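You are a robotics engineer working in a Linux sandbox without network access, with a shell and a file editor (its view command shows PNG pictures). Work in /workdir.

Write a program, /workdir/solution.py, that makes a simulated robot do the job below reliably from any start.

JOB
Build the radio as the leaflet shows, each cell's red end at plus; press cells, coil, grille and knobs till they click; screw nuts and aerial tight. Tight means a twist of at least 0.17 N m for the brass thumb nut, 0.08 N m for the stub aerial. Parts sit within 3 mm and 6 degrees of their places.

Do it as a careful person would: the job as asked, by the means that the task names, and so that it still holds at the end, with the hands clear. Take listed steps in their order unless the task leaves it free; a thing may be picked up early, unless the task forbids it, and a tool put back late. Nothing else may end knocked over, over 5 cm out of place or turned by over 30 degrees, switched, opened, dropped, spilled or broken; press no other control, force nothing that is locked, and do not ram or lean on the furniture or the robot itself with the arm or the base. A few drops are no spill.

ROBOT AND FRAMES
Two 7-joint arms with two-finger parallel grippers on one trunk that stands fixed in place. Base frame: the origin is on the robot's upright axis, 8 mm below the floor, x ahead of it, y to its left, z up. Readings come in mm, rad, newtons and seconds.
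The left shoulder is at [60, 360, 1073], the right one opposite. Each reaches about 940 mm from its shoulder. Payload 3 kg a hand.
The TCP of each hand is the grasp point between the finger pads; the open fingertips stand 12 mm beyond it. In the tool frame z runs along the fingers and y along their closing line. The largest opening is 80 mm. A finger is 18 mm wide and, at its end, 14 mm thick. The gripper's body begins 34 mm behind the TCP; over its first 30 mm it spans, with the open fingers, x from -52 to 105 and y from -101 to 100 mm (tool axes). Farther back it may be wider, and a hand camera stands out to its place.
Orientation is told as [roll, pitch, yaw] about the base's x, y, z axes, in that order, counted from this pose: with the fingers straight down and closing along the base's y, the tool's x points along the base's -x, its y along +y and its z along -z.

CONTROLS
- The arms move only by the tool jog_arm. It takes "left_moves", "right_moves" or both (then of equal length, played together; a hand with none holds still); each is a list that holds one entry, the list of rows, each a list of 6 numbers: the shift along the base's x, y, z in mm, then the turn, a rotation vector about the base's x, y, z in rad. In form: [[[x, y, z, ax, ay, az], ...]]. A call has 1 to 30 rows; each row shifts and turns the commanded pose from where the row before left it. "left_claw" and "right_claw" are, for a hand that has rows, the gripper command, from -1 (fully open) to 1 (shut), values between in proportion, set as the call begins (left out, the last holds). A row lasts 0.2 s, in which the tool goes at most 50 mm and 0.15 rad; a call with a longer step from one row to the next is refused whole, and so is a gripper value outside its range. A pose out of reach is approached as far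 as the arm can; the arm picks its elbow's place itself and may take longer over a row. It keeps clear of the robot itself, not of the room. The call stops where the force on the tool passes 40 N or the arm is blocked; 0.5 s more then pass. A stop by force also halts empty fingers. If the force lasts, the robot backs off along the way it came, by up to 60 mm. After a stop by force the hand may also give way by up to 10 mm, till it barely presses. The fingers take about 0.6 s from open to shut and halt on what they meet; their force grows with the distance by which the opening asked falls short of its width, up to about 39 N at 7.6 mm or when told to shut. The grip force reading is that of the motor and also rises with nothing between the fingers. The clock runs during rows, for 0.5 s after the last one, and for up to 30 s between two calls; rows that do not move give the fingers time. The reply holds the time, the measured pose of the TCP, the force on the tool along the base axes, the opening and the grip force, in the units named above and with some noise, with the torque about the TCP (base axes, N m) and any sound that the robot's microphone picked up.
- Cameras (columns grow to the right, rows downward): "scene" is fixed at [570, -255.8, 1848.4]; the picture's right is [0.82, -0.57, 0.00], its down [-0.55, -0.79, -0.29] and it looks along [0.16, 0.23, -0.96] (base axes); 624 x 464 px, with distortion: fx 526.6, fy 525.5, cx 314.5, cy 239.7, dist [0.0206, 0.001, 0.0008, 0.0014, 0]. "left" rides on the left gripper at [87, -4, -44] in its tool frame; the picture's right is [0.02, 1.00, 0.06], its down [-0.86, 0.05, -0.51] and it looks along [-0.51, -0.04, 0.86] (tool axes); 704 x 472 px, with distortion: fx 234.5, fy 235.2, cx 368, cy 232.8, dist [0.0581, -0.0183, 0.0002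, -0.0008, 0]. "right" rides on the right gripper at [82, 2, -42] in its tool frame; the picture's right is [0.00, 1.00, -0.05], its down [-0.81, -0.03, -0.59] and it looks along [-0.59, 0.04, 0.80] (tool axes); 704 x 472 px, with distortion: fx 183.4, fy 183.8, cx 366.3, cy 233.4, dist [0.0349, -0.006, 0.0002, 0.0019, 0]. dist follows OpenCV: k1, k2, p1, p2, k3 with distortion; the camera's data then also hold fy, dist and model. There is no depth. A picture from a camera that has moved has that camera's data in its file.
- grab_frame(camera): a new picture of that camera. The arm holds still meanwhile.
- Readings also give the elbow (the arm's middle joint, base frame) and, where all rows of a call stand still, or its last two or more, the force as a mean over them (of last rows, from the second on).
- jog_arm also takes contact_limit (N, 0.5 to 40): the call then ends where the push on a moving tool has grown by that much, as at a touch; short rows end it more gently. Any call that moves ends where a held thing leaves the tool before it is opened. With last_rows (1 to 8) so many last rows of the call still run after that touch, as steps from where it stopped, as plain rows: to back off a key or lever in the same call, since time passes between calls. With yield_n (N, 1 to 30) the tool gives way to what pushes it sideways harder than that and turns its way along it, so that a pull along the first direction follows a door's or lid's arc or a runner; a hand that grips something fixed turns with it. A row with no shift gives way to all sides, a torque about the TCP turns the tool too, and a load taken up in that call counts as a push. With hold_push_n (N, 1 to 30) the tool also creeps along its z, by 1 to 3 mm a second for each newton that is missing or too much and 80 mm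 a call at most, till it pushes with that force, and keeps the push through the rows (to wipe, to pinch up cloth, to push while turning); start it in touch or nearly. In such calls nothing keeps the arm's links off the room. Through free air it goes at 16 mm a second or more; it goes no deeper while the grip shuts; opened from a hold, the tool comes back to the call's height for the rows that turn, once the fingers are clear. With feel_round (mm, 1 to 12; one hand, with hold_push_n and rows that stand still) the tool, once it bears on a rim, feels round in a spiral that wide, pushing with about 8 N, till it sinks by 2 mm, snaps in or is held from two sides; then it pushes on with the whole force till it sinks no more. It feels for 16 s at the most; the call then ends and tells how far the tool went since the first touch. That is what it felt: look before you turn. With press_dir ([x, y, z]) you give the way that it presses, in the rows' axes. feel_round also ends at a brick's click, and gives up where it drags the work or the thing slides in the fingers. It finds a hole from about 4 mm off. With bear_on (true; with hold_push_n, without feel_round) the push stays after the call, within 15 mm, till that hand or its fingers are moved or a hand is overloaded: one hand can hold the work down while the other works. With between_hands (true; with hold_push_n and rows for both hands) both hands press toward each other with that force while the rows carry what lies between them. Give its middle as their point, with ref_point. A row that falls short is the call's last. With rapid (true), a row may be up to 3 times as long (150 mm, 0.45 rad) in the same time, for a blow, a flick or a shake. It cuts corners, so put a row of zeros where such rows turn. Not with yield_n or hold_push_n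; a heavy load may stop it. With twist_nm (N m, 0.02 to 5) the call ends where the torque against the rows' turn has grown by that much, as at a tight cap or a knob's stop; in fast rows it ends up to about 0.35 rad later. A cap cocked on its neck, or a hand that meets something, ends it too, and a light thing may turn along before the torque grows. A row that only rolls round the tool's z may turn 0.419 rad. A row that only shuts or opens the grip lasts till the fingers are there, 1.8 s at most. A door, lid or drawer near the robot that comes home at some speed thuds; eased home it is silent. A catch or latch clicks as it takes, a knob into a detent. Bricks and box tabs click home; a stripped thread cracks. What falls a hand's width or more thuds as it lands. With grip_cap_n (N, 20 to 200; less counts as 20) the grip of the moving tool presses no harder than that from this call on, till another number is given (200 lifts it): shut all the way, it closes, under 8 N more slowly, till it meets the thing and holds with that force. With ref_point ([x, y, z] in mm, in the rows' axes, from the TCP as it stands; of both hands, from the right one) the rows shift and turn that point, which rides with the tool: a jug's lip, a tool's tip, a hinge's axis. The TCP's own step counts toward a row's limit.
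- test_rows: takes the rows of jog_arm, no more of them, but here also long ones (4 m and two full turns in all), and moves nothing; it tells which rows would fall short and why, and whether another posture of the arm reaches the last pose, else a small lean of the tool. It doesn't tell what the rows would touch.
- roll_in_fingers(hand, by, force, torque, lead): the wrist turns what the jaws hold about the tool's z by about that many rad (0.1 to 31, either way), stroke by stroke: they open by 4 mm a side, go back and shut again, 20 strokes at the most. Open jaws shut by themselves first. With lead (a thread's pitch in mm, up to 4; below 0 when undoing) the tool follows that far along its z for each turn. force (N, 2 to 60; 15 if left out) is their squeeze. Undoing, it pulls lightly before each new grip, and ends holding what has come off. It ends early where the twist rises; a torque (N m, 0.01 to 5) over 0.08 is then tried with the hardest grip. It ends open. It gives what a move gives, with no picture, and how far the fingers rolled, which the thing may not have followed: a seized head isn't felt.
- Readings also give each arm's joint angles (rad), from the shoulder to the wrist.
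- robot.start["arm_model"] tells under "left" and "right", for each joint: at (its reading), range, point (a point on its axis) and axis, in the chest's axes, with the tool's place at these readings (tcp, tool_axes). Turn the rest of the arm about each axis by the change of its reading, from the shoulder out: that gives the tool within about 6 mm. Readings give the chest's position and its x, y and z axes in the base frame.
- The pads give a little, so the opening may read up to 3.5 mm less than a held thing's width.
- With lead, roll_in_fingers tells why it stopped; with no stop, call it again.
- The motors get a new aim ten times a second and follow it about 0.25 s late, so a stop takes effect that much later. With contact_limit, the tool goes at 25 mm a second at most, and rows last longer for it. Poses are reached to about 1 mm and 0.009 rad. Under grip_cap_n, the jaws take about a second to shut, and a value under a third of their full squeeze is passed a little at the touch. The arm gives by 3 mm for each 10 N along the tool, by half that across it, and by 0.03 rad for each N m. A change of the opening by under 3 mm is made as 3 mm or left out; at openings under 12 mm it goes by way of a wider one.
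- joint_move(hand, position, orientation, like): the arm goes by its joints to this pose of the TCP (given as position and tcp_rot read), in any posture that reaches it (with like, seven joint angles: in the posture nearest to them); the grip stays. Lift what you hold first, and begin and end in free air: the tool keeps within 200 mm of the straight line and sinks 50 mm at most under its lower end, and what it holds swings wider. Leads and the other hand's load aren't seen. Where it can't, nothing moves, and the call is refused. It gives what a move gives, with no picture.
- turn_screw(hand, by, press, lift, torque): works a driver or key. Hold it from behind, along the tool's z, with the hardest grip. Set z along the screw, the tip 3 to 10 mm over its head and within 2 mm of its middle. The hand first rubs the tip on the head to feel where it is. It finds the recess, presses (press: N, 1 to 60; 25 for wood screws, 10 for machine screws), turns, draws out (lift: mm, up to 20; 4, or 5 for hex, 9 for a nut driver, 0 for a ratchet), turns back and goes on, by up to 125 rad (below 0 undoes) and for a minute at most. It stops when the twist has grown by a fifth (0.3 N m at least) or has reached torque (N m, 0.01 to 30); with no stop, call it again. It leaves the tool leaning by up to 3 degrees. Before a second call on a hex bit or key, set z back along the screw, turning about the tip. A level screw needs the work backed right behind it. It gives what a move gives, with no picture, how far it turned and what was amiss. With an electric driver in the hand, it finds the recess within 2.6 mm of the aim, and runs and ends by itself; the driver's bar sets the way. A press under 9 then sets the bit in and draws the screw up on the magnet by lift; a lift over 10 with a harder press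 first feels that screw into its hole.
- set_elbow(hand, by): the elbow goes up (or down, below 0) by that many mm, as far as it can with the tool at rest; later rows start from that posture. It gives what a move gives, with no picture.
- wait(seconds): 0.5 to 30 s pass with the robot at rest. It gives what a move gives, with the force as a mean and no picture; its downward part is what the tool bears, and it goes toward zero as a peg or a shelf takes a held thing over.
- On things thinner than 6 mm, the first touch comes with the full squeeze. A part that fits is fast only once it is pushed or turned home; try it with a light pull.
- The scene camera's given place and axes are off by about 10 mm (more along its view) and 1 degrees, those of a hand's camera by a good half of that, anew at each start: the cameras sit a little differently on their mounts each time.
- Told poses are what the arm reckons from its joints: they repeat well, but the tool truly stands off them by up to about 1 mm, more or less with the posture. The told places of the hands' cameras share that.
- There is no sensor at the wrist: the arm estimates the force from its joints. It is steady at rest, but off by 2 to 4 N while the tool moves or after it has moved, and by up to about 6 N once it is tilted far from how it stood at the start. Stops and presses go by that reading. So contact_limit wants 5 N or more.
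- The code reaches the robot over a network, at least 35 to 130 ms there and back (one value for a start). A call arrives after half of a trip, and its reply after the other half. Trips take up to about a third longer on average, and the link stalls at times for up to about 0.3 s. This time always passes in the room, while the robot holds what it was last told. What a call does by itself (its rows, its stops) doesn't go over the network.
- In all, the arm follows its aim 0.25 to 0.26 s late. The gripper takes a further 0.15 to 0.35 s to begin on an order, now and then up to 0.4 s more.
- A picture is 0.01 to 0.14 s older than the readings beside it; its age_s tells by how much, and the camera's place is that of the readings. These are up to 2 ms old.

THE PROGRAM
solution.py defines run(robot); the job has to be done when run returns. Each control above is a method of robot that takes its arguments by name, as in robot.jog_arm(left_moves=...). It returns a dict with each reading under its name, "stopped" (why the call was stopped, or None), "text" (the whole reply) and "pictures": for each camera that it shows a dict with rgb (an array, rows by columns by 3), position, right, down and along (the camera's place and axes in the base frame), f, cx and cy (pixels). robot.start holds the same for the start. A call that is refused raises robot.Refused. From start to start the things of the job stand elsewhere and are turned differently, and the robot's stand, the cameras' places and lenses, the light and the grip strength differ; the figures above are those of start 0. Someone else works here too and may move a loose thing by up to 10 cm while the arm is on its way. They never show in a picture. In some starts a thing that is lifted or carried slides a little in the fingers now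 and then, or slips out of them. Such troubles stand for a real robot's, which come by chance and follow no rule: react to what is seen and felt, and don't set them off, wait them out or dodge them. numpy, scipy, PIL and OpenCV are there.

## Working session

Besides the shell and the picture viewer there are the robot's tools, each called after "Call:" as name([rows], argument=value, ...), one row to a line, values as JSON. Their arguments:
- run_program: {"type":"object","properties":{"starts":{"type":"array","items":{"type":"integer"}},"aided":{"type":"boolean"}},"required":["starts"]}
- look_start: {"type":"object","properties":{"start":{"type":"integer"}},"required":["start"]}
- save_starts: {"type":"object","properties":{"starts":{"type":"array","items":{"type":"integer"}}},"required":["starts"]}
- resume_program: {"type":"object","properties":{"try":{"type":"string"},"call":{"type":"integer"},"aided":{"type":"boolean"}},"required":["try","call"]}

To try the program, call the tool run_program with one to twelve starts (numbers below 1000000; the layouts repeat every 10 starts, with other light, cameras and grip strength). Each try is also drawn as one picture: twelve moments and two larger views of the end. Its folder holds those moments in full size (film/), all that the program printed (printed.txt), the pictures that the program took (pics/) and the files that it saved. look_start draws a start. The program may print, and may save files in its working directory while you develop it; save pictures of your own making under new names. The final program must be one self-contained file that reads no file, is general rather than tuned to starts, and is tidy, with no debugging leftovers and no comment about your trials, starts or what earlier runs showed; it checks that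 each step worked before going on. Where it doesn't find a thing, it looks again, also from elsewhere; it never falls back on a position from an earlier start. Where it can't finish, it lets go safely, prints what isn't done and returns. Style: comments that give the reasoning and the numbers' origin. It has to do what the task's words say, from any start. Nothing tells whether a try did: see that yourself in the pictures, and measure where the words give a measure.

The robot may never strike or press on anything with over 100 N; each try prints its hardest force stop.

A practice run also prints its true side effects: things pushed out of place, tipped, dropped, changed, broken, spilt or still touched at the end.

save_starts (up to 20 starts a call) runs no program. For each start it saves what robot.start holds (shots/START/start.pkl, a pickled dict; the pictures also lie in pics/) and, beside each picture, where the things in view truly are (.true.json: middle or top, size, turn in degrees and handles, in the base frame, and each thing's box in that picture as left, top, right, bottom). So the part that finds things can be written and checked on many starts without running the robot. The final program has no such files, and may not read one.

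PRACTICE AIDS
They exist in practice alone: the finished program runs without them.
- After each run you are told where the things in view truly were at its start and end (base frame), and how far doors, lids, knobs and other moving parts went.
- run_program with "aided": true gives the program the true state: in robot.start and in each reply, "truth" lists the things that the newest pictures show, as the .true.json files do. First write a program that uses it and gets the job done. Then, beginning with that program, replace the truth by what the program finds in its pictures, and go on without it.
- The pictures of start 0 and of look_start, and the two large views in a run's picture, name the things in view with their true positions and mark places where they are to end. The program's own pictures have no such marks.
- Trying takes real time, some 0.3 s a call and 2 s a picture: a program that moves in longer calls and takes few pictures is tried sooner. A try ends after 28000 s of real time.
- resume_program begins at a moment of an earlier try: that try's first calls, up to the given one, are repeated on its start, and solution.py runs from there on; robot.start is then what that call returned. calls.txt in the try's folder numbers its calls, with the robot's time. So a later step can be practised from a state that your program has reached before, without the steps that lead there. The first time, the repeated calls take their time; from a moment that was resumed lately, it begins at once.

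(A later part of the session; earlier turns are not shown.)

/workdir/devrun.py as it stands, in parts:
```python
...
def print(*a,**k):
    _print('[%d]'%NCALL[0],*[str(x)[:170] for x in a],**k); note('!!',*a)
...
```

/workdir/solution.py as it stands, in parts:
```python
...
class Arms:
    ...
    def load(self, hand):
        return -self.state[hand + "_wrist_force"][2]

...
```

Call:
run_program(starts=[1800,1900,1901,1902,1903,1904,1905,1906,1907,1908,1909])

```text
start 1800: the program ran to its end; ended at 1225 s after 563 calls; force stops 0; side effects: none; picture: runs/055_start1800/film.png
truly, at the start (base frame, mm): radio back shell middle [747.0, -40.0, 766.0], turned -104.0 degrees; red choke middle [652.0, -223.0, 751.0], turned 122.0 degrees; round radio speaker middle [793.0, 118.0, 752.0], turned -81.0 degrees; blue radio board middle [784.0, 282.0, 762.0], turned -101.0 degrees; green radio board middle [846.0, 207.0, 762.0], turned -83.0 degrees; radio front shell middle [901.0, -325.0, 759.0], turned -118.0 degrees; copper aerial coil middle [645.0, 253.0, 745.0], turned -68.0 degrees; purple laptop cell middle [600.0, 155.0, 746.0], turned -112.0 degrees; purple laptop cell middle [675.0, 170.0, 746.0], turned -102.0 degrees; brass thumb nut middle [629.0, -186.0, 745.0], turned -92.0 degrees; brass thumb nut middle [594.0, -290.0, 745.0], turned -104.0 degrees; black speaker grille middle [906.0, 108.0, 745.0], turned -114.0 degrees; red radio knob middle [736.0, 136.0, 746.0], turned -97.0 degrees; white radio knob middle [766.0, -273.0, 746.0], turned -51.0 degrees; stub aerial middle [658.0, -370.0, 772.0], turned -116.0 degrees; green screwdriver middle [804.0, -490.0, 749.0], turned -9.0 degrees
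truly, at the end (base frame, mm): radio back shell middle [650.0, -31.0, 766.0], turned -91.0 degrees; blue radio board middle [615.0, -43.0, 770.0], turned -90.0 degrees; radio front shell middle [651.0, -31.0, 775.0], turned -91.0 degrees; brass thumb nut middle [701.0, -134.0, 790.0], turned -126.0 degrees; brass thumb nut middle [599.0, 71.0, 790.0], turned -89.0 degrees; black speaker grille middle [651.0, 31.0, 788.0], turned -85.0 degrees; red radio knob middle [615.0, -43.0, 792.0], turned -82.0 degrees; white radio knob middle [614.0, -108.0, 792.0], turned 24.0 degrees; stub aerial middle [701.0, 69.0, 819.0], turned -83.0 degrees; round silver motor middle [631.0, -574.0, 764.0], turned -84.0 degrees; teal block battery middle [730.0, -577.0, 761.0], turned -50.0 degrees; white phone charger middle [718.0, -659.0, 751.0], turned -158.0 degrees; porcelain lamp holder middle [801.0, 636.0, 752.0], turned -108.0 degrees; green screwdriver middle [804.0, -490.0, 749.0], turned -9.0 degrees; tall blue capacitor middle [834.0, -683.0, 758.0], turned -67.0 degrees; porcelain lamp holder middle [831.0, 492.0, 752.0], turned -66.0 degrees
The radio is built.

start 1900: the program ran to its end; ended at 1312 s after 633 calls; force stops 0; side effects: none; picture: runs/055_start1900/film.png
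truly, at the start (base frame, mm): radio back shell middle [747.0, -40.0, 766.0], turned -104.0 degrees; red choke middle [652.0, -223.0, 751.0], turned 122.0 degrees; round radio speaker middle [793.0, 118.0, 752.0], turned -81.0 degrees; blue radio board middle [784.0, 281.0, 762.0], turned -101.0 degrees; green radio board middle [846.0, 207.0, 762.0], turned -83.0 degrees; radio front shell middle [901.0, -325.0, 759.0], turned -118.0 degrees; copper aerial coil middle [645.0, 253.0, 745.0], turned -68.0 degrees; purple laptop cell middle [600.0, 155.0, 746.0], turned -112.0 degrees; purple laptop cell middle [675.0, 170.0, 746.0], turned -102.0 degrees; brass thumb nut middle [629.0, -187.0, 745.0], turned -92.0 degrees; brass thumb nut middle [594.0, -290.0, 745.0], turned -104.0 degrees; black speaker grille middle [906.0, 108.0, 745.0], turned -114.0 degrees; red radio knob middle [736.0, 136.0, 746.0], turned -97.0 degrees; white radio knob middle [766.0, -273.0, 746.0], turned -51.0 degrees; stub aerial middle [658.0, -371.0, 772.0], turned -116.0 degrees; porcelain lamp holder middle [831.0, 491.0, 752.0], turned -66.0 degrees
truly, at the end (base frame, mm): radio back shell middle [651.0, -33.0, 766.0], turned -90.0 degrees; blue radio board middle [615.0, -46.0, 770.0], turned -88.0 degrees; radio front shell middle [652.0, -33.0, 775.0], turned -90.0 degrees; brass thumb nut middle [703.0, -135.0, 790.0], turned -133.0 degrees; brass thumb nut middle [599.0, 69.0, 790.0], turned -53.0 degrees; black speaker grille middle [652.0, 29.0, 788.0], turned -84.0 degrees; red radio knob middle [615.0, -46.0, 792.0], turned -83.0 degrees; white radio knob middle [616.0, -110.0, 792.0], turned 23.0 degrees; stub aerial middle [702.0, 67.0, 819.0], turned -87.0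 degrees; round silver motor middle [630.0, -574.0, 764.0], turned -84.0 degrees; teal block battery middle [730.0, -577.0, 761.0], turned -50.0 degrees; white phone charger middle [717.0, -659.0, 751.0], turned -158.0 degrees; porcelain lamp holder middle [802.0, 636.0, 752.0], turned -108.0 degrees; green screwdriver middle [804.0, -491.0, 749.0], turned -9.0 degrees; tall blue capacitor middle [834.0, -683.0, 758.0], turned -67.0 degrees; porcelain lamp holder middle [831.0, 491.0, 752.0], turned -66.0 degrees
Trying again: the right arm was stopped: stopped in row 6 (right hand): the held thing left the tool; the commanded pose is now the measured one.
The radio is built.

start 1901: the program ran to its end; ended at 1190 s after 573 calls; force stops 0; side effects: none; picture: runs/055_start1901/film.png
truly, at the start (base frame, mm): radio back shell middle [792.0, 19.0, 761.0], turned -107.0 degrees; red choke middle [742.0, -219.0, 746.0], turned 34.0 degrees; round radio speaker middle [802.0, 250.0, 747.0], turned -89.0 degrees; blue radio board middle [743.0, 330.0, 757.0], turned -69.0 degrees; green radio board middle [843.0, 332.0, 757.0], turned -126.0 degrees; radio front shell middle [867.0, -260.0, 754.0], turned -79.0 degrees; copper aerial coil middle [596.0, -109.0, 740.0], turned 83.0 degrees; purple laptop cell middle [577.0, 107.0, 741.0], turned 110.0 degrees; purple laptop cell middle [669.0, 302.0, 741.0], turned -88.0 degrees; brass thumb nut middle [581.0, 284.0, 740.0], turned -76.0 degrees; brass thumb nut middle [672.0, -138.0, 740.0], turned -60.0 degrees; black speaker grille middle [889.0, 253.0, 740.0], turned -84.0 degrees; red radio knob middle [648.0, 232.0, 741.0], turned -102.0 degrees; white radio knob middle [642.0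, -248.0, 741.0], turned -76.0 degrees; stub aerial middle [663.0, -320.0, 767.0], turned -57.0 degrees; teal block battery middle [692.0, -462.0, 756.0], turned -116.0 degrees
truly, at the end (base frame, mm): radio back shell middle [711.0, 32.0, 761.0], turned -106.0 degrees; radio front shell middle [711.0, 32.0, 770.0], turned -106.0 degrees; brass thumb nut middle [688.0, 144.0, 785.0], turned -95.0 degrees; brass thumb nut middle [734.0, -80.0, 785.0], turned -51.0 degrees; black speaker grille middle [728.0, 92.0, 783.0], turned -115.0 degrees; red radio knob middle [674.0, 30.0, 787.0], turned -118.0 degrees; white radio knob middle [656.0, -33.0, 787.0], turned -62.0 degrees; stub aerial middle [787.0, 115.0, 814.0], turned -17.0 degrees; round silver motor middle [627.0, -551.0, 759.0], turned -121.0 degrees; porcelain lamp holder middle [738.0, 625.0, 747.0], turned -105.0 degrees; porcelain lamp holder middle [735.0, 548.0, 747.0], turned -123.0 degrees; teal block battery middle [692.0, -462.0, 756.0], turned -116.0 degrees; white phone charger middle [753.0, -547.0, 746.0], turned -55.0 degrees; tall blue capacitor middle [827.0, -592.0, 753.0], turned -94.0 degrees; black lamp collar middle [825.0, 694.0, 747.0], turned -87.0 degrees; blue marker middle [843.0, -500.0, 742.0], turned 6.0 degrees
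The radio is built.

start 1902: the program ran to its end; ended at 1345 s after 675 calls; force stops 0; side effects: none; picture: runs/055_start1902/film.png
truly, at the start (base frame, mm): radio back shell middle [731.0, -1.0, 765.0], turned -85.0 degrees; red choke middle [693.0, -159.0, 750.0], turned -68.0 degrees; round radio speaker middle [779.0, 185.0, 751.0], turned -90.0 degrees; blue radio board middle [754.0, 301.0, 761.0], turned -78.0 degrees; green radio board middle [847.0, 336.0, 761.0], turned -76.0 degrees; radio front shell middle [839.0, -281.0, 758.0], turned -89.0 degrees; copper aerial coil middle [613.0, 127.0, 744.0], turned -76.0 degrees; purple laptop cell middle [587.0, 253.0, 745.0], turned -105.0 degrees; purple laptop cell middle [699.0, 273.0, 745.0], turned -75.0 degrees; brass thumb nut middle [593.0, -164.0, 744.0], turned -81.0 degrees; brass thumb nut middle [677.0, -230.0, 744.0], turned -106.0 degrees; black speaker grille middle [872.0, 194.0, 744.0], turned -73.0 degrees; red radio knob middle [713.0, -212.0, 745.0], turned -110.0 degrees; white radio knob middle [683.0, 156.0, 745.0], turned -61.0 degrees; stub aerial middle [597.0, -308.0, 771.0], turned -114.0 degrees; teal block battery middle [639.0, -471.0, 760.0], turned -58.0 degrees
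truly, at the end (base frame, mm): radio back shell middle [639.0, -1.0, 765.0], turned -90.0 degrees; green radio board middle [604.0, -79.0, 769.0], turned -89.0 degrees; radio front shell middle [639.0, 0.0, 774.0], turned -89.0 degrees; brass thumb nut middle [586.0, 101.0, 789.0], turned -78.0 degrees; brass thumb nut middle [692.0, -102.0, 789.0], turned -142.0 degrees; black speaker grille middle [638.0, 62.0, 786.0], turned -86.0 degrees; red radio knob middle [603.0, -13.0, 791.0], turned -154.0 degrees; white radio knob middle [604.0, -79.0, 791.0], turned -60.0 degrees; stub aerial middle [688.0, 100.0, 818.0], turned -83.0 degrees; round silver motor middle [671.0, -556.0, 763.0], turned -140.0 degrees; porcelain lamp holder middle [702.0, 596.0, 751.0], turned -76.0 degrees; teal block battery middle [639.0, -471.0, 760.0], turned -58.0 degrees; porcelain lamp holder middle [722.0, 689.0, 751.0], turned -33.0 degrees; white phone charger middle [760.0, -583.0, 750.0], turned -62.0 degrees; green screwdriver middle [806.0, -452.0, 748.0], turned 6.0 degrees; tall blue capacitor middle [833.0, -564.0, 757.0], turned -103.0 degrees
Trying again: the coil isn't where it was.
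Trying again: the left arm was stopped: stopped in row 8 (left hand): the held thing left the tool; the commanded pose is now the measured one.
The radio is built.

start 1903: the program ran to its end; ended at 1405 s after 690 calls; force stops 1, the hardest at 85 N; side effects: none; picture: runs/055_start1903/film.png
truly, at the start (base frame, mm): radio back shell middle [669.0, 46.0, 764.0], turned -90.0 degrees; red choke middle [729.0, -127.0, 749.0], turned 85.0 degrees; round radio speaker middle [776.0, 247.0, 750.0], turned -75.0 degrees; blue radio board middle [767.0, 341.0, 760.0], turned -93.0 degrees; green radio board middle [890.0, 303.0, 760.0], turned -67.0 degrees; radio front shell middle [846.0, -239.0, 757.0], turned -82.0 degrees; copper aerial coil middle [684.0, 348.0, 743.0], turned 101.0 degrees; purple laptop cell middle [556.0, 332.0, 744.0], turned -86.0 degrees; purple laptop cell middle [565.0, 135.0, 744.0], turned 80.0 degrees; brass thumb nut middle [810.0, -52.0, 743.0], turned -110.0 degrees; brass thumb nut middle [627.0, -225.0, 743.0], turned -41.0 degrees; black speaker grille middle [817.0, 184.0, 743.0], turned -64.0 degrees; red radio knob middle [634.0, -152.0, 744.0], turned -97.0 degrees; white radio knob middle [670.0, 250.0, 744.0], turned -95.0 degrees; stub aerial middle [632.0, -297.0, 770.0], turned -121.0 degrees; porcelain lamp holder middle [697.0, 588.0, 750.0], turned -142.0 degrees
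truly, at the end (base frame, mm): radio back shell middle [717.0, 78.0, 764.0], turned -109.0 degrees; radio front shell middle [718.0, 78.0, 773.0], turned -110.0 degrees; brass thumb nut middle [733.0, -35.0, 788.0], turned -169.0 degrees; brass thumb nut middle [702.0, 191.0, 788.0], turned 147.0 degrees; black speaker grille middle [738.0, 137.0, 785.0], turned -114.0 degrees; red radio knob middle [680.0, 79.0, 790.0], turned -101.0 degrees; white radio knob middle [658.0, 16.0, 790.0], turned -129.0 degrees; stub aerial middle [798.0, 156.0, 817.0], turned -106.0 degrees; round silver motor middle [633.0, -593.0, 762.0], turned -147.0 degrees; teal block battery middle [681.0, -522.0, 759.0], turned -20.0 degrees; porcelain lamp holder middle [697.0, 588.0, 750.0], turned -142.0 degrees; porcelain lamp holder middle [710.0, 687.0, 750.0], turned -83.0 degrees; white phone charger middle [746.0, -537.0, 749.0], turned -71.0 degrees; black lamp collar middle [778.0, 656.0, 750.0], turned -138.0 degrees; tall blue capacitor middle [814.0, -576.0, 756.0], turned -64.0 degrees; white pocket tray middle [810.0, -761.0, 746.0], turned -87.0 degrees
Trying again: the speaker isn't where it was.
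Trying again: the radio isn't where it was.
The radio is built.

start 1904: the program ran to its end; ended at 1611 s after 781 calls; force stops 0; side effects: none; picture: runs/055_start1904/film.png
truly, at the start (base frame, mm): radio back shell middle [771.0, -99.0, 761.0], turned -83.0 degrees; red choke middle [617.0, -170.0, 747.0], turned 42.0 degrees; round radio speaker middle [807.0, 117.0, 748.0], turned -90.0 degrees; blue radio board middle [903.0, 231.0, 758.0], turned -74.0 degrees; green radio board middle [763.0, 229.0, 758.0], turned -123.0 degrees; radio front shell middle [853.0, -377.0, 755.0], turned -92.0 degrees; copper aerial coil middle [677.0, 229.0, 741.0], turned -114.0 degrees; purple laptop cell middle [696.0, 116.0, 742.0], turned 84.0 degrees; purple laptop cell middle [609.0, 154.0, 742.0], turned 88.0 degrees; brass thumb nut middle [613.0, -218.0, 741.0], turned -81.0 degrees; brass thumb nut middle [635.0, -278.0, 741.0], turned -86.0 degrees; black speaker grille middle [894.0, 141.0, 741.0], turned -99.0 degrees; red radio knob middle [735.0, 63.0, 742.0], turned -100.0 degrees; white radio knob middle [727.0, -332.0, 742.0], turned -104.0 degrees; stub aerial middle [613.0, -330.0, 768.0], turned -108.0 degrees; porcelain lamp holder middle [794.0, 454.0, 748.0], turned -52.0 degrees
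truly, at the end (base frame, mm): radio back shell middle [673.0, -64.0, 761.0], turned -90.0 degrees; blue radio board middle [637.0, -76.0, 766.0], turned -90.0 degrees; radio front shell middle [673.0, -64.0, 771.0], turned -90.0 degrees; brass thumb nut middle [724.0, -166.0, 785.0], turned -101.0 degrees; brass thumb nut middle [622.0, 39.0, 785.0], turned -66.0 degrees; black speaker grille middle [673.0, -2.0, 783.0], turned -113.0 degrees; red radio knob middle [637.0, -76.0, 788.0], turned -93.0 degrees; white radio knob middle [637.0, -141.0, 788.0], turned -104.0 degrees; stub aerial middle [723.0, 36.0, 815.0], turned -71.0 degrees; round silver motor middle [622.0, -617.0, 760.0], turned -149.0 degrees; teal block battery middle [665.0, -560.0, 757.0], turned -101.0 degrees; white phone charger middle [709.0, -637.0, 747.0], turned -79.0 degrees; green screwdriver middle [814.0, -535.0, 745.0], turned 7.0 degrees; tall blue capacitor middle [814.0, -677.0, 754.0], turned -89.0 degrees; porcelain lamp holder middle [794.0, 454.0, 748.0], turned -52.0 degrees; black lamp collar middle [855.0, 595.0, 748.0], turned -132.0 degrees
Trying again: the left arm was stopped: stopped in row 8 (left hand): the held thing left the tool; the commanded pose is now the measured one.
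Trying again: the left arm was stopped: stopped in row 1 (left hand): the held thing left the tool; the commanded pose is now the measured one.
Trying again: the blue board isn't where it was.
The radio is built.

start 1905: the program ran to its end; ended at 1340 s after 665 calls; force stops 0; side effects: none; picture: runs/055_start1905/film.png
truly, at the start (base frame, mm): radio back shell middle [729.0, -70.0, 753.0], turned -87.0 degrees; red choke middle [726.0, -253.0, 739.0], turned 141.0 degrees; round radio speaker middle [869.0, 49.0, 740.0], turned -84.0 degrees; blue radio board middle [758.0, 221.0, 750.0], turned -44.0 degrees; green radio board middle [841.0, 244.0, 750.0], turned -95.0 degrees; radio front shell middle [922.0, -328.0, 747.0], turned -80.0 degrees; copper aerial coil middle [607.0, -324.0, 733.0], turned 15.0 degrees; purple laptop cell middle [604.0, 183.0, 734.0], turned -126.0 degrees; purple laptop cell middle [670.0, 212.0, 734.0], turned -83.0 degrees; brass thumb nut middle [587.0, -151.0, 733.0], turned -96.0 degrees; brass thumb nut middle [636.0, 87.0, 733.0], turned -105.0 degrees; black speaker grille middle [890.0, 154.0, 733.0], turned -93.0 degrees; red radio knob middle [742.0, 89.0, 734.0], turned -52.0 degrees; white radio knob middle [643.0, -219.0, 734.0], turned -110.0 degrees; stub aerial middle [739.0, -405.0, 760.0], turned -95.0 degrees; teal block battery middle [697.0, -521.0, 749.0], turned -53.0 degrees
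truly, at the end (base frame, mm): radio back shell middle [689.0, -62.0, 753.0], turned -90.0 degrees; blue radio board middle [653.0, -75.0, 758.0], turned -89.0 degrees; radio front shell middle [689.0, -61.0, 763.0], turned -90.0 degrees; brass thumb nut middle [637.0, 40.0, 777.0], turned 150.0 degrees; brass thumb nut middle [741.0, -164.0, 777.0], turned -147.0 degrees; black speaker grille middle [689.0, 1.0, 775.0], turned -108.0 degrees; red radio knob middle [653.0, -75.0, 780.0], turned -39.0 degrees; white radio knob middle [653.0, -139.0, 780.0], turned -140.0 degrees; stub aerial middle [740.0, 38.0, 807.0], turned -64.0 degrees; round silver motor middle [626.0, -680.0, 752.0], turned -82.0 degrees; teal block battery middle [697.0, -521.0, 749.0], turned -53.0 degrees; white phone charger middle [764.0, -681.0, 739.0], turned -56.0 degrees; green screwdriver middle [803.0, -545.0, 737.0], turned 48.0 degrees; tall blue capacitor middle [814.0, -647.0, 746.0], turned -84.0 degrees; porcelain lamp holder middle [814.0, 488.0, 740.0], turned -58.0 degrees; blue marker middle [894.0, -604.0, 735.0], turned 1.0 degrees
Trying again: the speaker isn't where it was.
The radio is built.

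start 1906: the program ran to its end; ended at 1375 s after 641 calls; force stops 0; side effects: none; picture: runs/055_start1906/film.png
truly, at the start (base frame, mm): radio back shell middle [659.0, -7.0, 764.0], turned -76.0 degrees; red choke middle [529.0, -186.0, 749.0], turned -61.0 degrees; round radio speaker middle [752.0, 199.0, 750.0], turned -90.0 degrees; blue radio board middle [915.0, 137.0, 760.0], turned -99.0 degrees; green radio board middle [720.0, 322.0, 760.0], turned -79.0 degrees; radio front shell middle [770.0, -268.0, 757.0], turned -73.0 degrees; copper aerial coil middle [554.0, 246.0, 743.0], turned 76.0 degrees; purple laptop cell middle [670.0, 270.0, 744.0], turned 111.0 degrees; purple laptop cell middle [589.0, 180.0, 744.0], turned -97.0 degrees; brass thumb nut middle [573.0, -69.0, 743.0], turned -120.0 degrees; brass thumb nut middle [518.0, -239.0, 743.0], turned -70.0 degrees; black speaker grille middle [836.0, 71.0, 743.0], turned -90.0 degrees; red radio knob middle [526.0, 33.0, 744.0], turned -83.0 degrees; white radio knob middle [638.0, -212.0, 744.0], turned -119.0 degrees; stub aerial middle [644.0, -308.0, 770.0], turned -114.0 degrees; teal block battery middle [615.0, -504.0, 759.0], turned -56.0 degrees
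truly, at the end (base frame, mm): radio back shell middle [660.0, -7.0, 764.0], turned -76.0 degrees; blue radio board middle [628.0, -28.0, 768.0], turned -76.0 degrees; radio front shell middle [661.0, -7.0, 773.0], turned -76.0 degrees; brass thumb nut middle [735.0, -94.0, 788.0], turned -67.0 degrees; brass thumb nut middle [585.0, 79.0, 788.0], turned -32.0 degrees; black speaker grille middle [646.0, 53.0, 785.0], turned -134.0 degrees; red radio knob middle [628.0, -28.0, 790.0], turned -159.0 degrees; white radio knob middle [644.0, -91.0, 790.0], turned -105.0 degrees; stub aerial middle [686.0, 102.0, 817.0], turned -53.0 degrees; round silver motor middle [542.0, -571.0, 762.0], turned -148.0 degrees; white phone charger middle [651.0, -584.0, 749.0], turned -79.0 degrees; teal block battery middle [615.0, -504.0, 759.0], turned -56.0 degrees; tall blue capacitor middle [713.0, -623.0, 756.0], turned -70.0 degrees; porcelain lamp holder middle [730.0, 573.0, 750.0], turned -144.0 degrees; dark red scent bottle middle [773.0, -635.0, 769.0], turned -103.0 degrees; green screwdriver middle [747.0, -460.0, 747.0], turned 36.0 degrees
Trying again: the grille isn't where it was.
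The radio is built.

start 1907: the program ran to its end; ended at 1431 s after 713 calls; force stops 0; side effects: none; picture: runs/055_start1907/film.png
truly, at the start (base frame, mm): radio back shell middle [804.0, -55.0, 761.0], turned -82.0 degrees; red choke middle [656.0, -88.0, 746.0], turned -106.0 degrees; round radio speaker middle [742.0, 112.0, 747.0], turned -69.0 degrees; blue radio board middle [776.0, 261.0, 757.0], turned -68.0 degrees; green radio board middle [904.0, 241.0, 757.0], turned -80.0 degrees; radio front shell middle [874.0, -351.0, 754.0], turned -105.0 degrees; copper aerial coil middle [662.0, -188.0, 740.0], turned 177.0 degrees; purple laptop cell middle [616.0, 131.0, 741.0], turned -93.0 degrees; purple laptop cell middle [653.0, 232.0, 741.0], turned -22.0 degrees; brass thumb nut middle [636.0, -256.0, 740.0], turned -62.0 degrees; brass thumb nut middle [686.0, 126.0, 740.0], turned -105.0 degrees; black speaker grille middle [854.0, 126.0, 740.0], turned -102.0 degrees; red radio knob middle [761.0, -258.0, 741.0], turned -95.0 degrees; white radio knob middle [670.0, 44.0, 741.0], turned -91.0 degrees; stub aerial middle [710.0, -328.0, 767.0], turned -133.0 degrees; teal block battery middle [709.0, -549.0, 756.0], turned -121.0 degrees
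truly, at the end (base frame, mm): radio back shell middle [700.0, -77.0, 761.0], turned -81.0 degrees; round radio speaker middle [690.0, -16.0, 759.0], turned -30.0 degrees; blue radio board middle [667.0, -94.0, 765.0], turned -81.0 degrees; green radio board middle [677.0, -159.0, 765.0], turned -81.0 degrees; radio front shell middle [701.0, -77.0, 770.0], turned -81.0 degrees; brass thumb nut middle [767.0, -170.0, 785.0], turned -93.0 degrees; brass thumb nut middle [633.0, 16.0, 785.0], turned -119.0 degrees; black speaker grille middle [691.0, -16.0, 782.0], turned -123.0 degrees; red radio knob middle [667.0, -94.0, 787.0], turned 3.0 degrees; white radio knob middle [677.0, -159.0, 787.0], turned 38.0 degrees; stub aerial middle [734.0, 29.0, 814.0], turned -101.0 degrees; round silver motor middle [678.0, -651.0, 759.0], turned -61.0 degrees; teal block battery middle [709.0, -549.0, 756.0], turned -121.0 degrees; porcelain lamp holder middle [739.0, 605.0, 747.0], turned -96.0 degrees; porcelain lamp holder middle [723.0, 529.0, 747.0], turned -137.0 degrees; white phone charger middle [833.0, -607.0, 746.0], turned -92.0 degrees
Trying again: the cell isn't where it was.
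The radio is built.

start 1908: the program ran to its end; ended at 1438 s after 675 calls; force stops 0; side effects: none; picture: runs/055_start1908/film.png
truly, at the start (base frame, mm): radio back shell middle [708.0, 21.0, 755.0], turned -80.0 degrees; red choke middle [643.0, -170.0, 740.0], turned -92.0 degrees; round radio speaker middle [763.0, 207.0, 741.0], turned -92.0 degrees; blue radio board middle [880.0, 256.0, 751.0], turned -93.0 degrees; green radio board middle [816.0, 330.0, 751.0], turned -58.0 degrees; radio front shell middle [799.0, -242.0, 748.0], turned -84.0 degrees; copper aerial coil middle [577.0, -125.0, 734.0], turned -164.0 degrees; purple laptop cell middle [516.0, 265.0, 735.0], turned -85.0 degrees; purple laptop cell middle [641.0, 304.0, 735.0], turned -28.0 degrees; brass thumb nut middle [588.0, 163.0, 734.0], turned -69.0 degrees; brass thumb nut middle [566.0, -167.0, 734.0], turned -93.0 degrees; black speaker grille middle [837.0, 112.0, 734.0], turned -61.0 degrees; red radio knob middle [619.0, -253.0, 735.0], turned -101.0 degrees; white radio knob middle [629.0, 195.0, 735.0], turned -67.0 degrees; stub aerial middle [575.0, -283.0, 761.0], turned -117.0 degrees; green screwdriver middle [800.0, -446.0, 738.0], turned -6.0 degrees
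truly, at the end (base frame, mm): radio back shell middle [689.0, 8.0, 755.0], turned -75.0 degrees; radio front shell middle [689.0, 7.0, 764.0], turned -75.0 degrees; brass thumb nut middle [765.0, -78.0, 779.0], turned -95.0 degrees; brass thumb nut middle [613.0, 94.0, 779.0], turned -89.0 degrees; black speaker grille middle [674.0, 67.0, 776.0], turned -124.0 degrees; red radio knob middle [657.0, -13.0, 781.0], turned -86.0 degrees; white radio knob middle [674.0, -77.0, 781.0], turned -83.0 degrees; stub aerial middle [713.0, 117.0, 808.0], turned -88.0 degrees; round silver motor middle [585.0, -581.0, 753.0], turned -135.0 degrees; teal block battery middle [646.0, -559.0, 750.0], turned -70.0 degrees; porcelain lamp holder middle [643.0, 660.0, 741.0], turned -134.0 degrees; white phone charger middle [697.0, -531.0, 740.0], turned -69.0 degrees; porcelain lamp holder middle [721.0, 550.0, 741.0], turned -94.0 degrees; black lamp collar middle [737.0, 638.0, 741.0], turned -106.0 degrees; tall blue capacitor middle [805.0, -600.0, 747.0], turned -91.0 degrees; brown switch dome middle [815.0, 574.0, 739.0], turned -74.0 degrees
Trying again: the cell isn't where it was.
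Trying again: the radio isn't where it was.
The radio is built.

start 1909: the program ran to its end; ended at 1284 s after 593 calls; force stops 0; side effects: none; picture: runs/055_start1909/film.png
truly, at the start (base frame, mm): radio back shell middle [725.0, 78.0, 765.0], turned -102.0 degrees; red choke middle [602.0, -75.0, 750.0], turned -79.0 degrees; round radio speaker middle [781.0, 242.0, 751.0], turned -101.0 degrees; blue radio board middle [928.0, 292.0, 761.0], turned 63.0 degrees; green radio board middle [844.0, 351.0, 761.0], turned 87.0 degrees; radio front shell middle [857.0, -258.0, 758.0], turned -109.0 degrees; copper aerial coil middle [605.0, 85.0, 744.0], turned -84.0 degrees; purple laptop cell middle [549.0, 342.0, 745.0], turned -91.0 degrees; purple laptop cell middle [653.0, 316.0, 745.0], turned -33.0 degrees; brass thumb nut middle [579.0, -147.0, 744.0], turned -91.0 degrees; brass thumb nut middle [666.0, -210.0, 744.0], turned -85.0 degrees; black speaker grille middle [861.0, 200.0, 744.0], turned -62.0 degrees; red radio knob middle [637.0, -177.0, 745.0], turned -79.0 degrees; white radio knob middle [705.0, 254.0, 745.0], turned -116.0 degrees; stub aerial middle [693.0, -268.0, 771.0], turned -51.0 degrees; porcelain lamp holder middle [736.0, 729.0, 751.0], turned -111.0 degrees
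truly, at the end (base frame, mm): radio back shell middle [699.0, 60.0, 765.0], turned -101.0 degrees; radio front shell middle [700.0, 60.0, 774.0], turned -101.0 degrees; brass thumb nut middle [668.0, 170.0, 789.0], turned -55.0 degrees; brass thumb nut middle [730.0, -50.0, 789.0], turned -109.0 degrees; black speaker grille middle [712.0, 121.0, 786.0], turned 49.0 degrees; red radio knob middle [662.0, 55.0, 791.0], turned -60.0 degrees; white radio knob middle [649.0, -9.0, 791.0], turned -112.0 degrees; stub aerial middle [768.0, 149.0, 818.0], turned -15.0 degrees; round silver motor middle [642.0, -587.0, 763.0], turned -95.0 degrees; teal block battery middle [687.0, -515.0, 760.0], turned -125.0 degrees; white phone charger middle [740.0, -582.0, 750.0], turned -85.0 degrees; tall blue capacitor middle [883.0, -582.0, 757.0], turned -114.0 degrees; white pocket tray middle [829.0, -753.0, 747.0], turned -86.0 degrees; green screwdriver middle [854.0, -421.0, 748.0], turned 6.0 degrees; blue marker middle [923.0, -463.0, 746.0], turned 11.0 degrees; dark red scent bottle middle [962.0, -560.0, 770.0], turned -99.0 degrees
The radio is built.
```

```bash
cd /workdir; ls runs/055_start1903; cat runs/055_start1903/printed.txt; awk '{print $4}' runs/055_start1903/calls.txt | sort | uniq -c; grep -v "jog_arm$\|grab_frame$" runs/055_start1903/calls.txt | head -30; ls runs/055_start1903/pics | grep png | tr '\n' ' '; echo; ls runs/055_start1908/pics | grep png | tr '\n' ' '; cat chk.py
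```

```text
calls.txt
film
film.png
pics
printed.txt
solution.py
Trying again: the speaker isn't where it was.
Trying again: the radio isn't where it was.
The radio is built.
    115 grab_frame
    567 jog_arm
      8 roll_in_fingers
404 671.7 s roll_in_fingers
409 741.5 s roll_in_fingers
417 776.6 s roll_in_fingers
465 901.7 s roll_in_fingers
473 974.9 s roll_in_fingers
482 997.9 s roll_in_fingers
680 1378.8 s roll_in_fingers
685 1396.7 s roll_in_fingers
000_left.png 000_right.png 000_scene.png 006_left.png 010_left.png 013_left.png 018_right.png 022_right.png 025_right.png 029_right.png 033_right.png 037_right.png 041_right.png 047_left.png 051_left.png 055_left.png 059_left.png 064_left.png 067_left.png 081_left.png 092_left.png 095_left.png 107_left.png 124_left.png 127_left.png 138_left.png 154_left.png 157_left.png 167_left.png 177_left.png 180_left.png 190_left.png 206_right.png 209_right.png 221_right.png 230_right.png 236_left.png 239_left.png 243_left.png 246_left.png 249_left.png 254_right.png 257_right.png 261_right.png 265_left.png 268_left.png 272_left.png 275_left.png 279_left.png 282_left.png 292_left.png 301_left.png 305_left.png 308_left.png 320_left.png 328_left.png 331_left.png 341_left.png 350_left.png 355_left.png 358_left.png 367_left.png 375_left.png 381_right.png 384_right.png 390_right.png 393_right.png 396_right.png 401_right.png 404_right.png 414_right.png 426_right.png 430_right.png 433_right.png 442_right.png 453_right.png 459_right.png 467_right.png 473_right.png 476_right.png 486_right.png 494_right.png 497_right.png 506_right.png 518_right.png 527_right.png 536_right.png 542_left.png 545_left.png 555_left.png 570_right.png 573_right.png 584_right.png 602_left.png 605_left.png 614_left.png 632_right.png 635_right.png 644_right.png 654_left.png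 657_left.png 668_left.png 681_left.png 686_left.png 693_left.png 696_left.png 699_left.png 703_right.png 706_right.png 709_right.png 714_left.png 717_left.png 720_left.png 723_left.png 727_left.png 730_left.png 740_left.png 745_left.png 
000_left.png 000_right.png 000_scene.png 006_left.png 009_left.png 013_left.png 018_right.png 022_right.png 025_right.png 029_right.png 033_right.png 037_right.png 041_right.png 047_left.png 051_left.png 055_left.png 059_left.png 064_left.png 067_left.png 079_left.png 084_left.png 087_left.png 099_left.png 110_left.png 131_left.png 134_left.png 144_left.png 165_left.png 168_left.png 172_left.png 176_left.png 179_left.png 184_right.png 187_right.png 190_right.png 195_left.png 198_left.png 202_left.png 205_left.png 209_left.png 212_left.png 221_left.png 231_left.png 234_left.png 244_left.png 262_right.png 265_right.png 275_right.png 283_right.png 288_left.png 291_left.png 301_left.png 307_left.png 311_left.png 314_left.png 324_left.png 331_left.png 336_left.png 339_left.png 349_left.png 358_left.png 361_left.png 370_left.png 379_left.png 383_right.png 386_right.png 390_right.png 394_right.png 404_right.png 411_right.png 418_left.png 421_left.png 431_left.png 443_left.png 454_left.png 460_left.png 467_right.png 471_right.png 481_right.png 493_right.png 504_right.png 509_right.png 516_left.png 519_left.png 529_left.png 538_left.png 541_left.png 551_left.png 557_left.png 565_left.png 568_left.png 571_left.png 575_right.png 578_right.png 581_right.png 586_left.png 590_left.png 599_left.png 615_right.png 618_right.png 628_right.png 646_left.png 649_left.png 658_left.png 677_right.png 680_right.png 689_right.png 699_left.png 702_left.png 713_left.png 725_left.png 730_left.png from eng import *; from mont import mont; import sys
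ims=[]
for d in sorted(glob.glob(f'runs/{sys.argv[1]}*')):
    run=d.split('/')[1]; L=open(d+'/log.txt').read()
    m=re.findall(r'# \[(\d+)\] take front',L)
    stops=[]; 
    for part in re.split(r'STEP ',L)[1:]:
        k=part.split(' cpu')[0]
        if k in('nut','aerial'):
            r=re.findall(r'rolled: ([\d.]+)(.*)',part)
            stops.append(k[0]+':'+'+'.join('%.0f%s'%(float(a),'T' if 'torque asked' in b else 'S'+b.split('about ')[1][:4] if 'about' in b else '?' if 'stopped' in b else '') for a,b in r))
        elif k in ('coil','cell','grille','red knob','white knob'): stops.append(k[:2]+str(len(re.findall('heard:.*(snap|click)',part))))
    print(run,' '.join(stops),set(re.findall(r'heard: ([^|\n]*)',L)))
    if m:
        ns=[int(k[-8:-4]) for k in sorted(glob.glob(d+'/view*.pkl'))]; n=max(k for k in ns if k<=int(m[-1]))
        v=runviews(run,[n])[n]; b=v.things[0]
        g=np.stack(np.meshgrid(np.arange(-135,135,.7),np.arange(85,-85,-.7),[20]),-1)[:,:,0]
        im=np.clip(v.sample(v.project(apply(b.pose,g)))[...,::-1]*1.4,0,255).astype(np.uint8).copy()
        cv2.putText(im,run[9:],(3,16),0,.6,(0,255,255),2); ims.append(im)
mont(ims,3,1,rot=False)
```

View /workdir/runs/055_start1903/film.png

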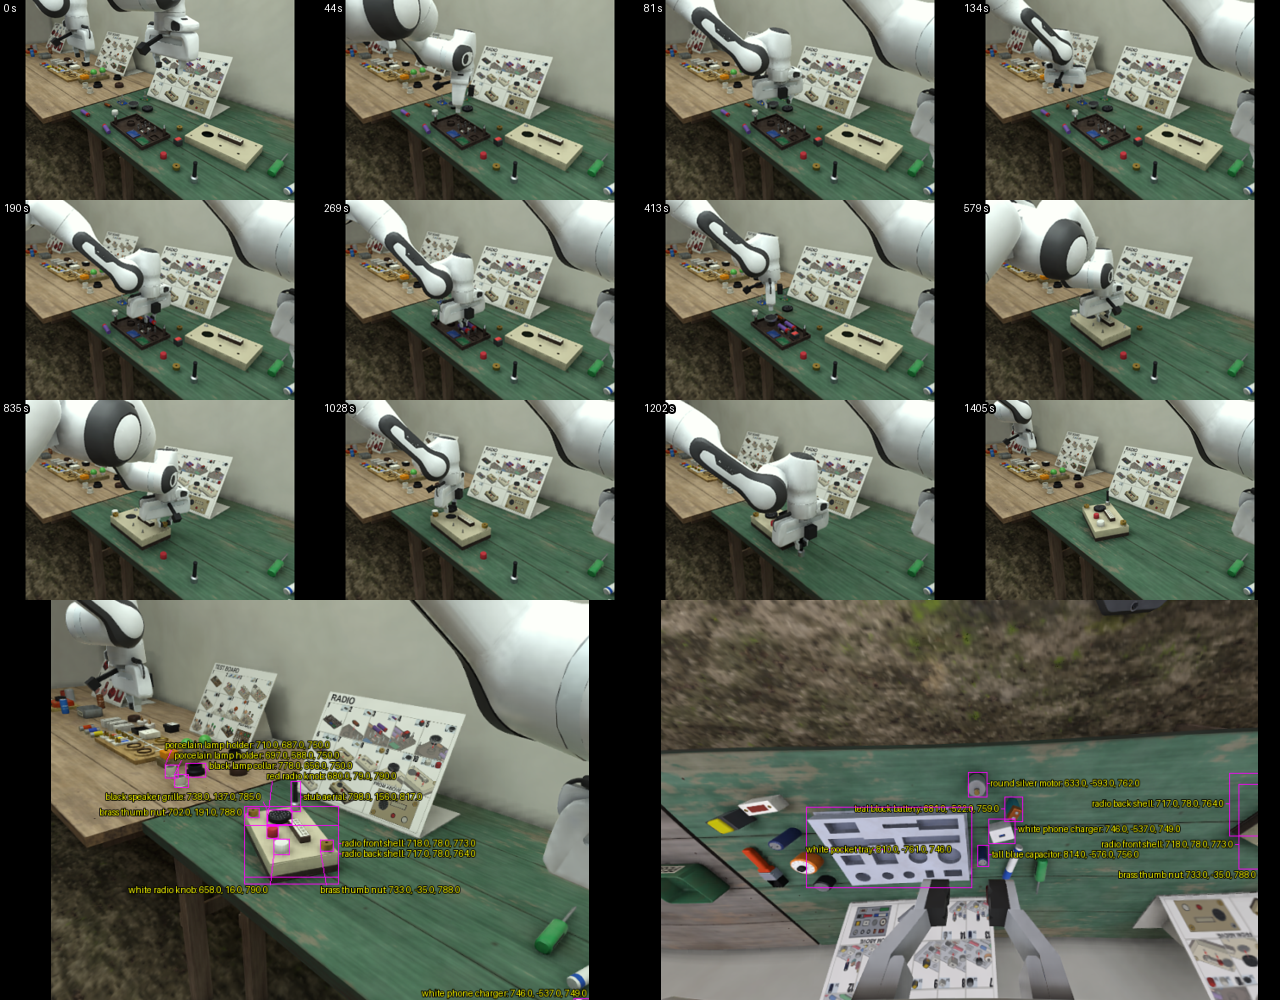

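```bash
cd /workdir; python3 - <<'E'
from PIL import Image, ImageDraw
import json
ns=['657','668','681','686','727','740']
W=Image.new('RGB',(1500,900))
for i,n in enumerate(ns):
    m=Image.open(f'/workdir/runs/055_start1903/pics/{n}_left.png').crop((168,90,568,450)).resize((500,450),Image.LANCZOS).rotate(180)
    ImageDraw.Draw(m).text((5,5),n,fill='yellow'); W.paste(m,(500*(i%3),450*(i//3)))
    j=json.load(open(f'/workdir/runs/055_start1903/pics/{n}_left.json')); print(n,j['position'],j['along'])
W.save('/tmp/a.png')
E
sed -n 596,645p runs/055_start1903/calls.txt | tr '\n' ';'; sed -n 972,1062p solution.py; sed -n 1480,1530p solution.py; sed -n 1842,1912p solution.py
```

```text
657 [596.8, -85.9, 871.3] [0.0251, -0.5412, -0.8405]
668 [675.4, 223.9, 915.4] [0.2832, -0.4665, -0.838]
681 [675.0, 225.2, 910.7] [0.2736, -0.4616, -0.8438]
686 [817.7, 233.0, 895.9] [-0.0819, -0.3425, -0.9359]
727 [754.3, 239.5, 989.7] [0.2491, -0.4819, -0.8401]
740 [754.1, 240.4, 873.0] [0.2594, -0.4797, -0.8382]
596 1186.6 s jog_arm;597 1188.2 s jog_arm;598 1189.5 s jog_arm;599 1190.3 s jog_arm;600 1190.4 s grab_frame;601 1191.6 s jog_arm;602 1192.4 s jog_arm;603 1192.5 s grab_frame;604 1193.7 s jog_arm;605 1194.5 s jog_arm;606 1197.5 s jog_arm;607 1198.5 s jog_arm;608 1199.6 s jog_arm;609 1202.3 s jog_arm;610 1206.6 s jog_arm;611 1207.4 s jog_arm;612 1208.2 s jog_arm;613 1208.2 s grab_frame;614 1210.1 s jog_arm;615 1211.1 s jog_arm;616 1212.1 s jog_arm;617 1213.1 s jog_arm;618 1214.0 s jog_arm;619 1215.0 s jog_arm;620 1216.6 s jog_arm;621 1218.3 s jog_arm;622 1220.5 s jog_arm;623 1221.5 s jog_arm;624 1222.7 s jog_arm;625 1223.6 s jog_arm;626 1223.7 s grab_frame;627 1225.0 s jog_arm;628 1227.7 s jog_arm;629 1228.5 s jog_arm;630 1229.3 s jog_arm;631 1229.3 s grab_frame;632 1230.5 s jog_arm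;633 1231.5 s jog_arm;634 1232.7 s jog_arm;635 1233.9 s jog_arm;636 1239.0 s jog_arm;637 1239.8 s jog_arm;638 1239.8 s grab_frame;639 1242.3 s jog_arm;640 1243.0 s jog_arm;641 1243.1 s grab_frame;642 1246.2 s jog_arm;643 1247.0 s jog_arm;644 1247.1 s grab_frame;645 1253.9 s jog_arm;        self.aim = {hand: self.pose(hand) for hand in SIDE}
        self.snaps, self.pops = 0, 0  # how often a part has been heard to snap home, and to spring loose

    def pose(self, hand):
        pose = frame(self.state[hand + "_position"] - self.lenses[hand].bias)
        pose[:3, :3] = Rotation.from_euler("xyz", self.state[hand + "_tcp_rot"]).as_matrix()
        return pose @ FINGERS_DOWN

    def opening(self, hand):
        return self.state[hand + "_opening"]

    def load(self, hand):
        return -self.state[hand + "_wrist_force"][2]

    def twist(self, hand):
        return self.state[hand + "_joint angles"][6] - TWIST_MIDDLE

    def call(self, control, **arguments):
        try:
            reply = getattr(self.robot, control)(**arguments)
        except self.robot.Refused as refusal:
            raise Trouble(f"{control} was refused: {refusal}") from refusal
        if "left_position" in reply:
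            self.state = reply
        self.snaps += len(re.findall("heard:.*(snap|click)", reply["text"]))
        self.pops += len(re.findall("heard:.*pop", reply["text"]))
        return reply

    def jog(self, hand, poses, **options):
        """Runs the hand through these poses, a row each. Returns why it stopped, or None."""
        for first in range(0, len(poses), 30):
            rows, last = [], self.aim[hand]
            for pose in poses[first:first + 30]:
                rows.append([float(value) for value in np.r_[pose[:3, 3] - last[:3, 3], turn_between(last, pose)]])
                last = pose
            reply = self.call("jog_arm", **{hand + "_moves": [rows]}, **options)
            stop = reply["stopped"] or ("out of reach" if "out of reach" in reply["text"] else None)
            self.aim[hand] = self.pose(hand) if stop or "hold_push_n" in options else last
            if stop:
                return stop
        return None

    def move(self, hand, *goals, step=25.0, swing=0.14, **options):
        """Goes through the goals. At 25 mm a row, a blow would be stopped well under 100 N."""
        poses, last = [], self.aim[hand]
        for goal in goals:
            poses += path_between(hand, last, goal, step, swing, 0 if poses else self.twist(hand))
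            last = goal
        return self.jog(hand, poses, **options)

    def settle(self, hand, goal, within=0.35):
        """Brings the measured pose close to goal; the joints move in steps of up to 1 mm."""
        for _ in range(5):
            now = self.pose(hand)
            miss, turn = goal[:3, 3] - now[:3, 3], turn_between(now, goal)
            there = length(miss[:2]) < within and abs(miss[2]) < 1.0 and length(turn) < 0.012
            if there or "leant on" in self.state["text"]:  # an arm that touches something isn't driven on
                break
            aim = frame(turn=0.5 * turn) @ self.aim[hand]
            aim[:3, 3] = self.aim[hand][:3, 3] + 0.8 * miss
            if self.jog(hand, path_between(hand, self.aim[hand], aim, 20) + [aim]):
                break

    def set_opening(self, hand, opening):
        """Opens or shuts the fingers; a row that does nothing else lasts till they are there."""
        self.jog(hand, [self.aim[hand]], **{hand + "_claw": float(np.clip(1 - opening / 40, -1, 1))})
        return self.opening(hand)

    def roll(self, hand, **options):
        """Turns what lies between the fingers stroke by stroke. Returns why that stopped, if it did."""
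        stop = self.call("roll_in_fingers", hand=hand, **options)["stopped"]
        self.aim[hand] = self.pose(hand)
        return stop or ""

    def rebase(self, hand, bias, views):
        """Takes bias off all that this arm reads from now on, and off the views that it has taken."""
        self.lenses[hand].bias = self.lenses[hand].bias + bias
        self.aim[hand] = frame(-bias) @ self.aim[hand]
        for view in views:
            view.tool = frame(-bias) @ view.tool

    def look(self, hand):
        # A picture is up to 0.14 s older than the readings, so the arm has to be at rest first.
        self.jog(hand, [self.aim[hand]])
        picture = self.call("grab_frame", camera=hand)["pictures"][hand]
        # Small errors add up in the count of the commanded pose; at rest the readings put it right.
        now = self.pose(hand)
        if length(now[:3, 3] - self.aim[hand][:3, 3]) > 2 or length(turn_between(now, self.aim[hand])) > 0.02:
            self.aim[hand] = now
        return View(picture, self.lenses[hand], self.pose(hand), self.opening(hand))

                + 0.1 * twist_of(hand, tool) ** 2)

    def taking_cost(self, grip, pose, cloud, stretch=EASY_STRETCH):
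        """The same for a grip, which also needs a free way in, and is the better for a free view."""
        tool, opening = pose @ grip.local, min(grip.width + grip.play, 80)
        if self.cost(grip.hand, tool, opening, cloud, stretch) == np.inf:
            return np.inf
        # Turned half round, the hand puts its fingers in the same places.
        missed = sum(length(tool[:3, 3] - miss[:3, 3]) < 8 and np.abs(np.diag(inv(tool) @ miss)).min() > 0.94
                     for miss in self.misses)
        return (self.cost(grip.hand, tool, opening, swept(tool, cloud), stretch)
                + 0.8 * (clearance(SIGHT, tool, cloud, 1) < 0) + 6 * missed)

    # ---- getting about

    def go(self, hand, *goals, **options):
        stop = self.arms.move(hand, *goals, **options)
        if stop and "left the tool" in stop:
            self.slipped[hand] = True
        if stop:
            raise Trouble(f"the {hand} arm was stopped: {stop}")

    def is_clear(self, hand, tool, cloud):
        """Whether the hand and its load may pass here. The arm lags, and a load may slide down."""
        load = self.held[hand]
        if self.room(hand, tool, self.arms.opening(hand), cloud) < 10:
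            return False
        return not load or all(clearance(load.solids, pose, cloud, 14) >= 14 and
                               heights_of(load.kind, pose).min() > self.bench.level + 14
                               for pose in (raised(tool @ load.local, -slid) for slid in {0, slide_of(load.kind) - 14}))

    def travel(self, hand, goal):
        """Goes to goal over everything, and no higher than that takes, so that a slip does little harm."""
        self.park(OTHER[hand], goal)
        arms, cloud = self.arms, np.vstack([self.bench.cloud(self.held[hand]), self.bench.clutter])
        start = arms.aim[hand]
        if length(goal[:2, 3] - start[:2, 3]) < 6 and length(turn_between(start, goal)) < 0.1:
            return self.go(hand, goal)
        path, heights = [start] + path_between(hand, start, goal, 12, 0.1, arms.twist(hand)), []
        for pose in path:
            lift = next((lift for lift in range(0, 200, 8) if self.is_clear(hand, raised(pose, lift), cloud)), 200)
            heights.append(pose[2, 3] + lift)
        # Rising begins and sinking ends 36 mm wide of what is in the way, at a slope of 1 at most.
        steps = np.abs(np.arange(len(path))[:, None] - np.arange(len(path)))
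        lifts = np.array(heights) - [pose[2, 3] for pose in path]
        heights = np.where(lifts > 0, heights - 12 * np.maximum(steps - 3, 0), 0).max(1)
        path = [within_reach(hand, raised(pose, max(0, height - pose[2, 3])), FULL_STRETCH)
                for pose, height in zip(path, heights)]
        for leg in (path[:1], path[2:-1:2] + path[-1:], [goal]):
            if length(leg[-1][:3, 3] - arms.aim[hand][:3, 3]) > 0.5 or len(leg) > 1:
                self.go(hand, *leg, swing=0.145)
Step = collections.namedtuple("Step", "kind seat entry rests finish")
STEPS = (
    [Step("coil", flat(*COIL_AT, 19.6), 10, 1.5, "press")]
    + [Step("cell", flat(CELL_X, y, 20.7), 13, 6.6, "press") for y in CELL_ROWS]
    + [Step("choke", flat(*CHOKE_AT, 4.3), 7, 0, None), Step("speaker", flat(*SPEAKER_AT, 12), 5, 0, None)]
    + [Step(kind, flat(*SHAFTS[kind], 7.5), 8, 0, None) for kind in ("green board", "blue board")]
    + [Step("front", flat(0, 0, RIM + 0.6), 42, 0, None)]
    + [Step("nut", flat(*post, LID + 0.3), 13, 7, "screw") for post in POSTS]
    + [Step("grille", flat(*SPEAKER_AT, LID - 2.5), 4, 1.2, "press")]
    + [Step(knob, flat(*SHAFTS[board], LID + 1.5), 13, 1.2, "press")
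       for knob, board in (("red knob", "blue board"), ("white knob", "green board"))]
    + [Step("aerial", flat(*AERIAL_AT, LID + 2), 8, 3, "screw")]
)
# The fingers pinch the back shell's wall at one of these places to draw it along.
WALL_GRIPS = ([((x, y, 20.5), LENGTHWISE, 3.6) for x in (-70, -40, -10, 20, 45, 75) for y in (-68.2, 68.2)]
              + [((x, 0, 20.5), CROSSWISE, 3.6) for x in (-118.2, 118.2)])


def seat_turns(kind):
    """The turns about its upright that leave a part as it was."""
    return ALL_ROUND if OUTLINES[kind].is_round else LENGTHWISE if kind in ("coil", "choke") else (0,)


def between(start, end, count):
    """Level poses from start to end."""
    turn = wrap(yaw_of(end) - yaw_of(start))
    return [flat(*(start[:3, 3] + share * (end[:3, 3] - start[:3, 3])), yaw_of(start) + share * turn)
            for share in np.linspace(0, 1, count)]


class Workshop(Hands):
    """Finds the kit and brings the two shells within reach."""

    def __init__(self, robot):
        super().__init__(robot)
        self.todo = list(STEPS)

    @property
    def back(self):
        return self.bench.things[0]

    @property
    def cover(self):
        """The shell by which the radio shows."""
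        return next((thing for thing in self.bench.things if thing.kind == "front" and thing.fitted), self.back)

    def on_radio(self):
        return self.back.pose

    def take(self, thing, grip):
        """A part that has fallen into the radio may be wedged there, and mustn't bring the radio along."""
        inside = not thing.carrier and thing.kind != "front" and gap("back", self.back.pose, thing.place[None])[0] < 0
        super().take(thing, grip)
        if not inside:
            return
        arms, hand = self.arms, grip.hand
        start, load = arms.aim[hand], arms.load(hand)
        self.go(hand, raised(start, 25), step=4)
        pose, support = self.fit_cover([self.bench.look(hand)], self.cover.pose, 12)
        if support > 0.6:  # shutting, the fingers may have pushed it a little
            self.back.put(pose @ inv(self.cover.pose) @ self.back.pose)
        elif arms.load(hand) > load + 2.5:  # it weighs some 4 N
            arms.move(hand, start, step=3, contact_limit=10)
            self.release(hand, grip.play)
            self.misses.append(start)
            raise Trouble(f"the radio comes along with the {thing.kind}")

    # ---- getting to know the bench

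    def overview(self, round_):
        shift, heading = OTHER_PLACES[round_ % len(OTHER_PLACES)]
```

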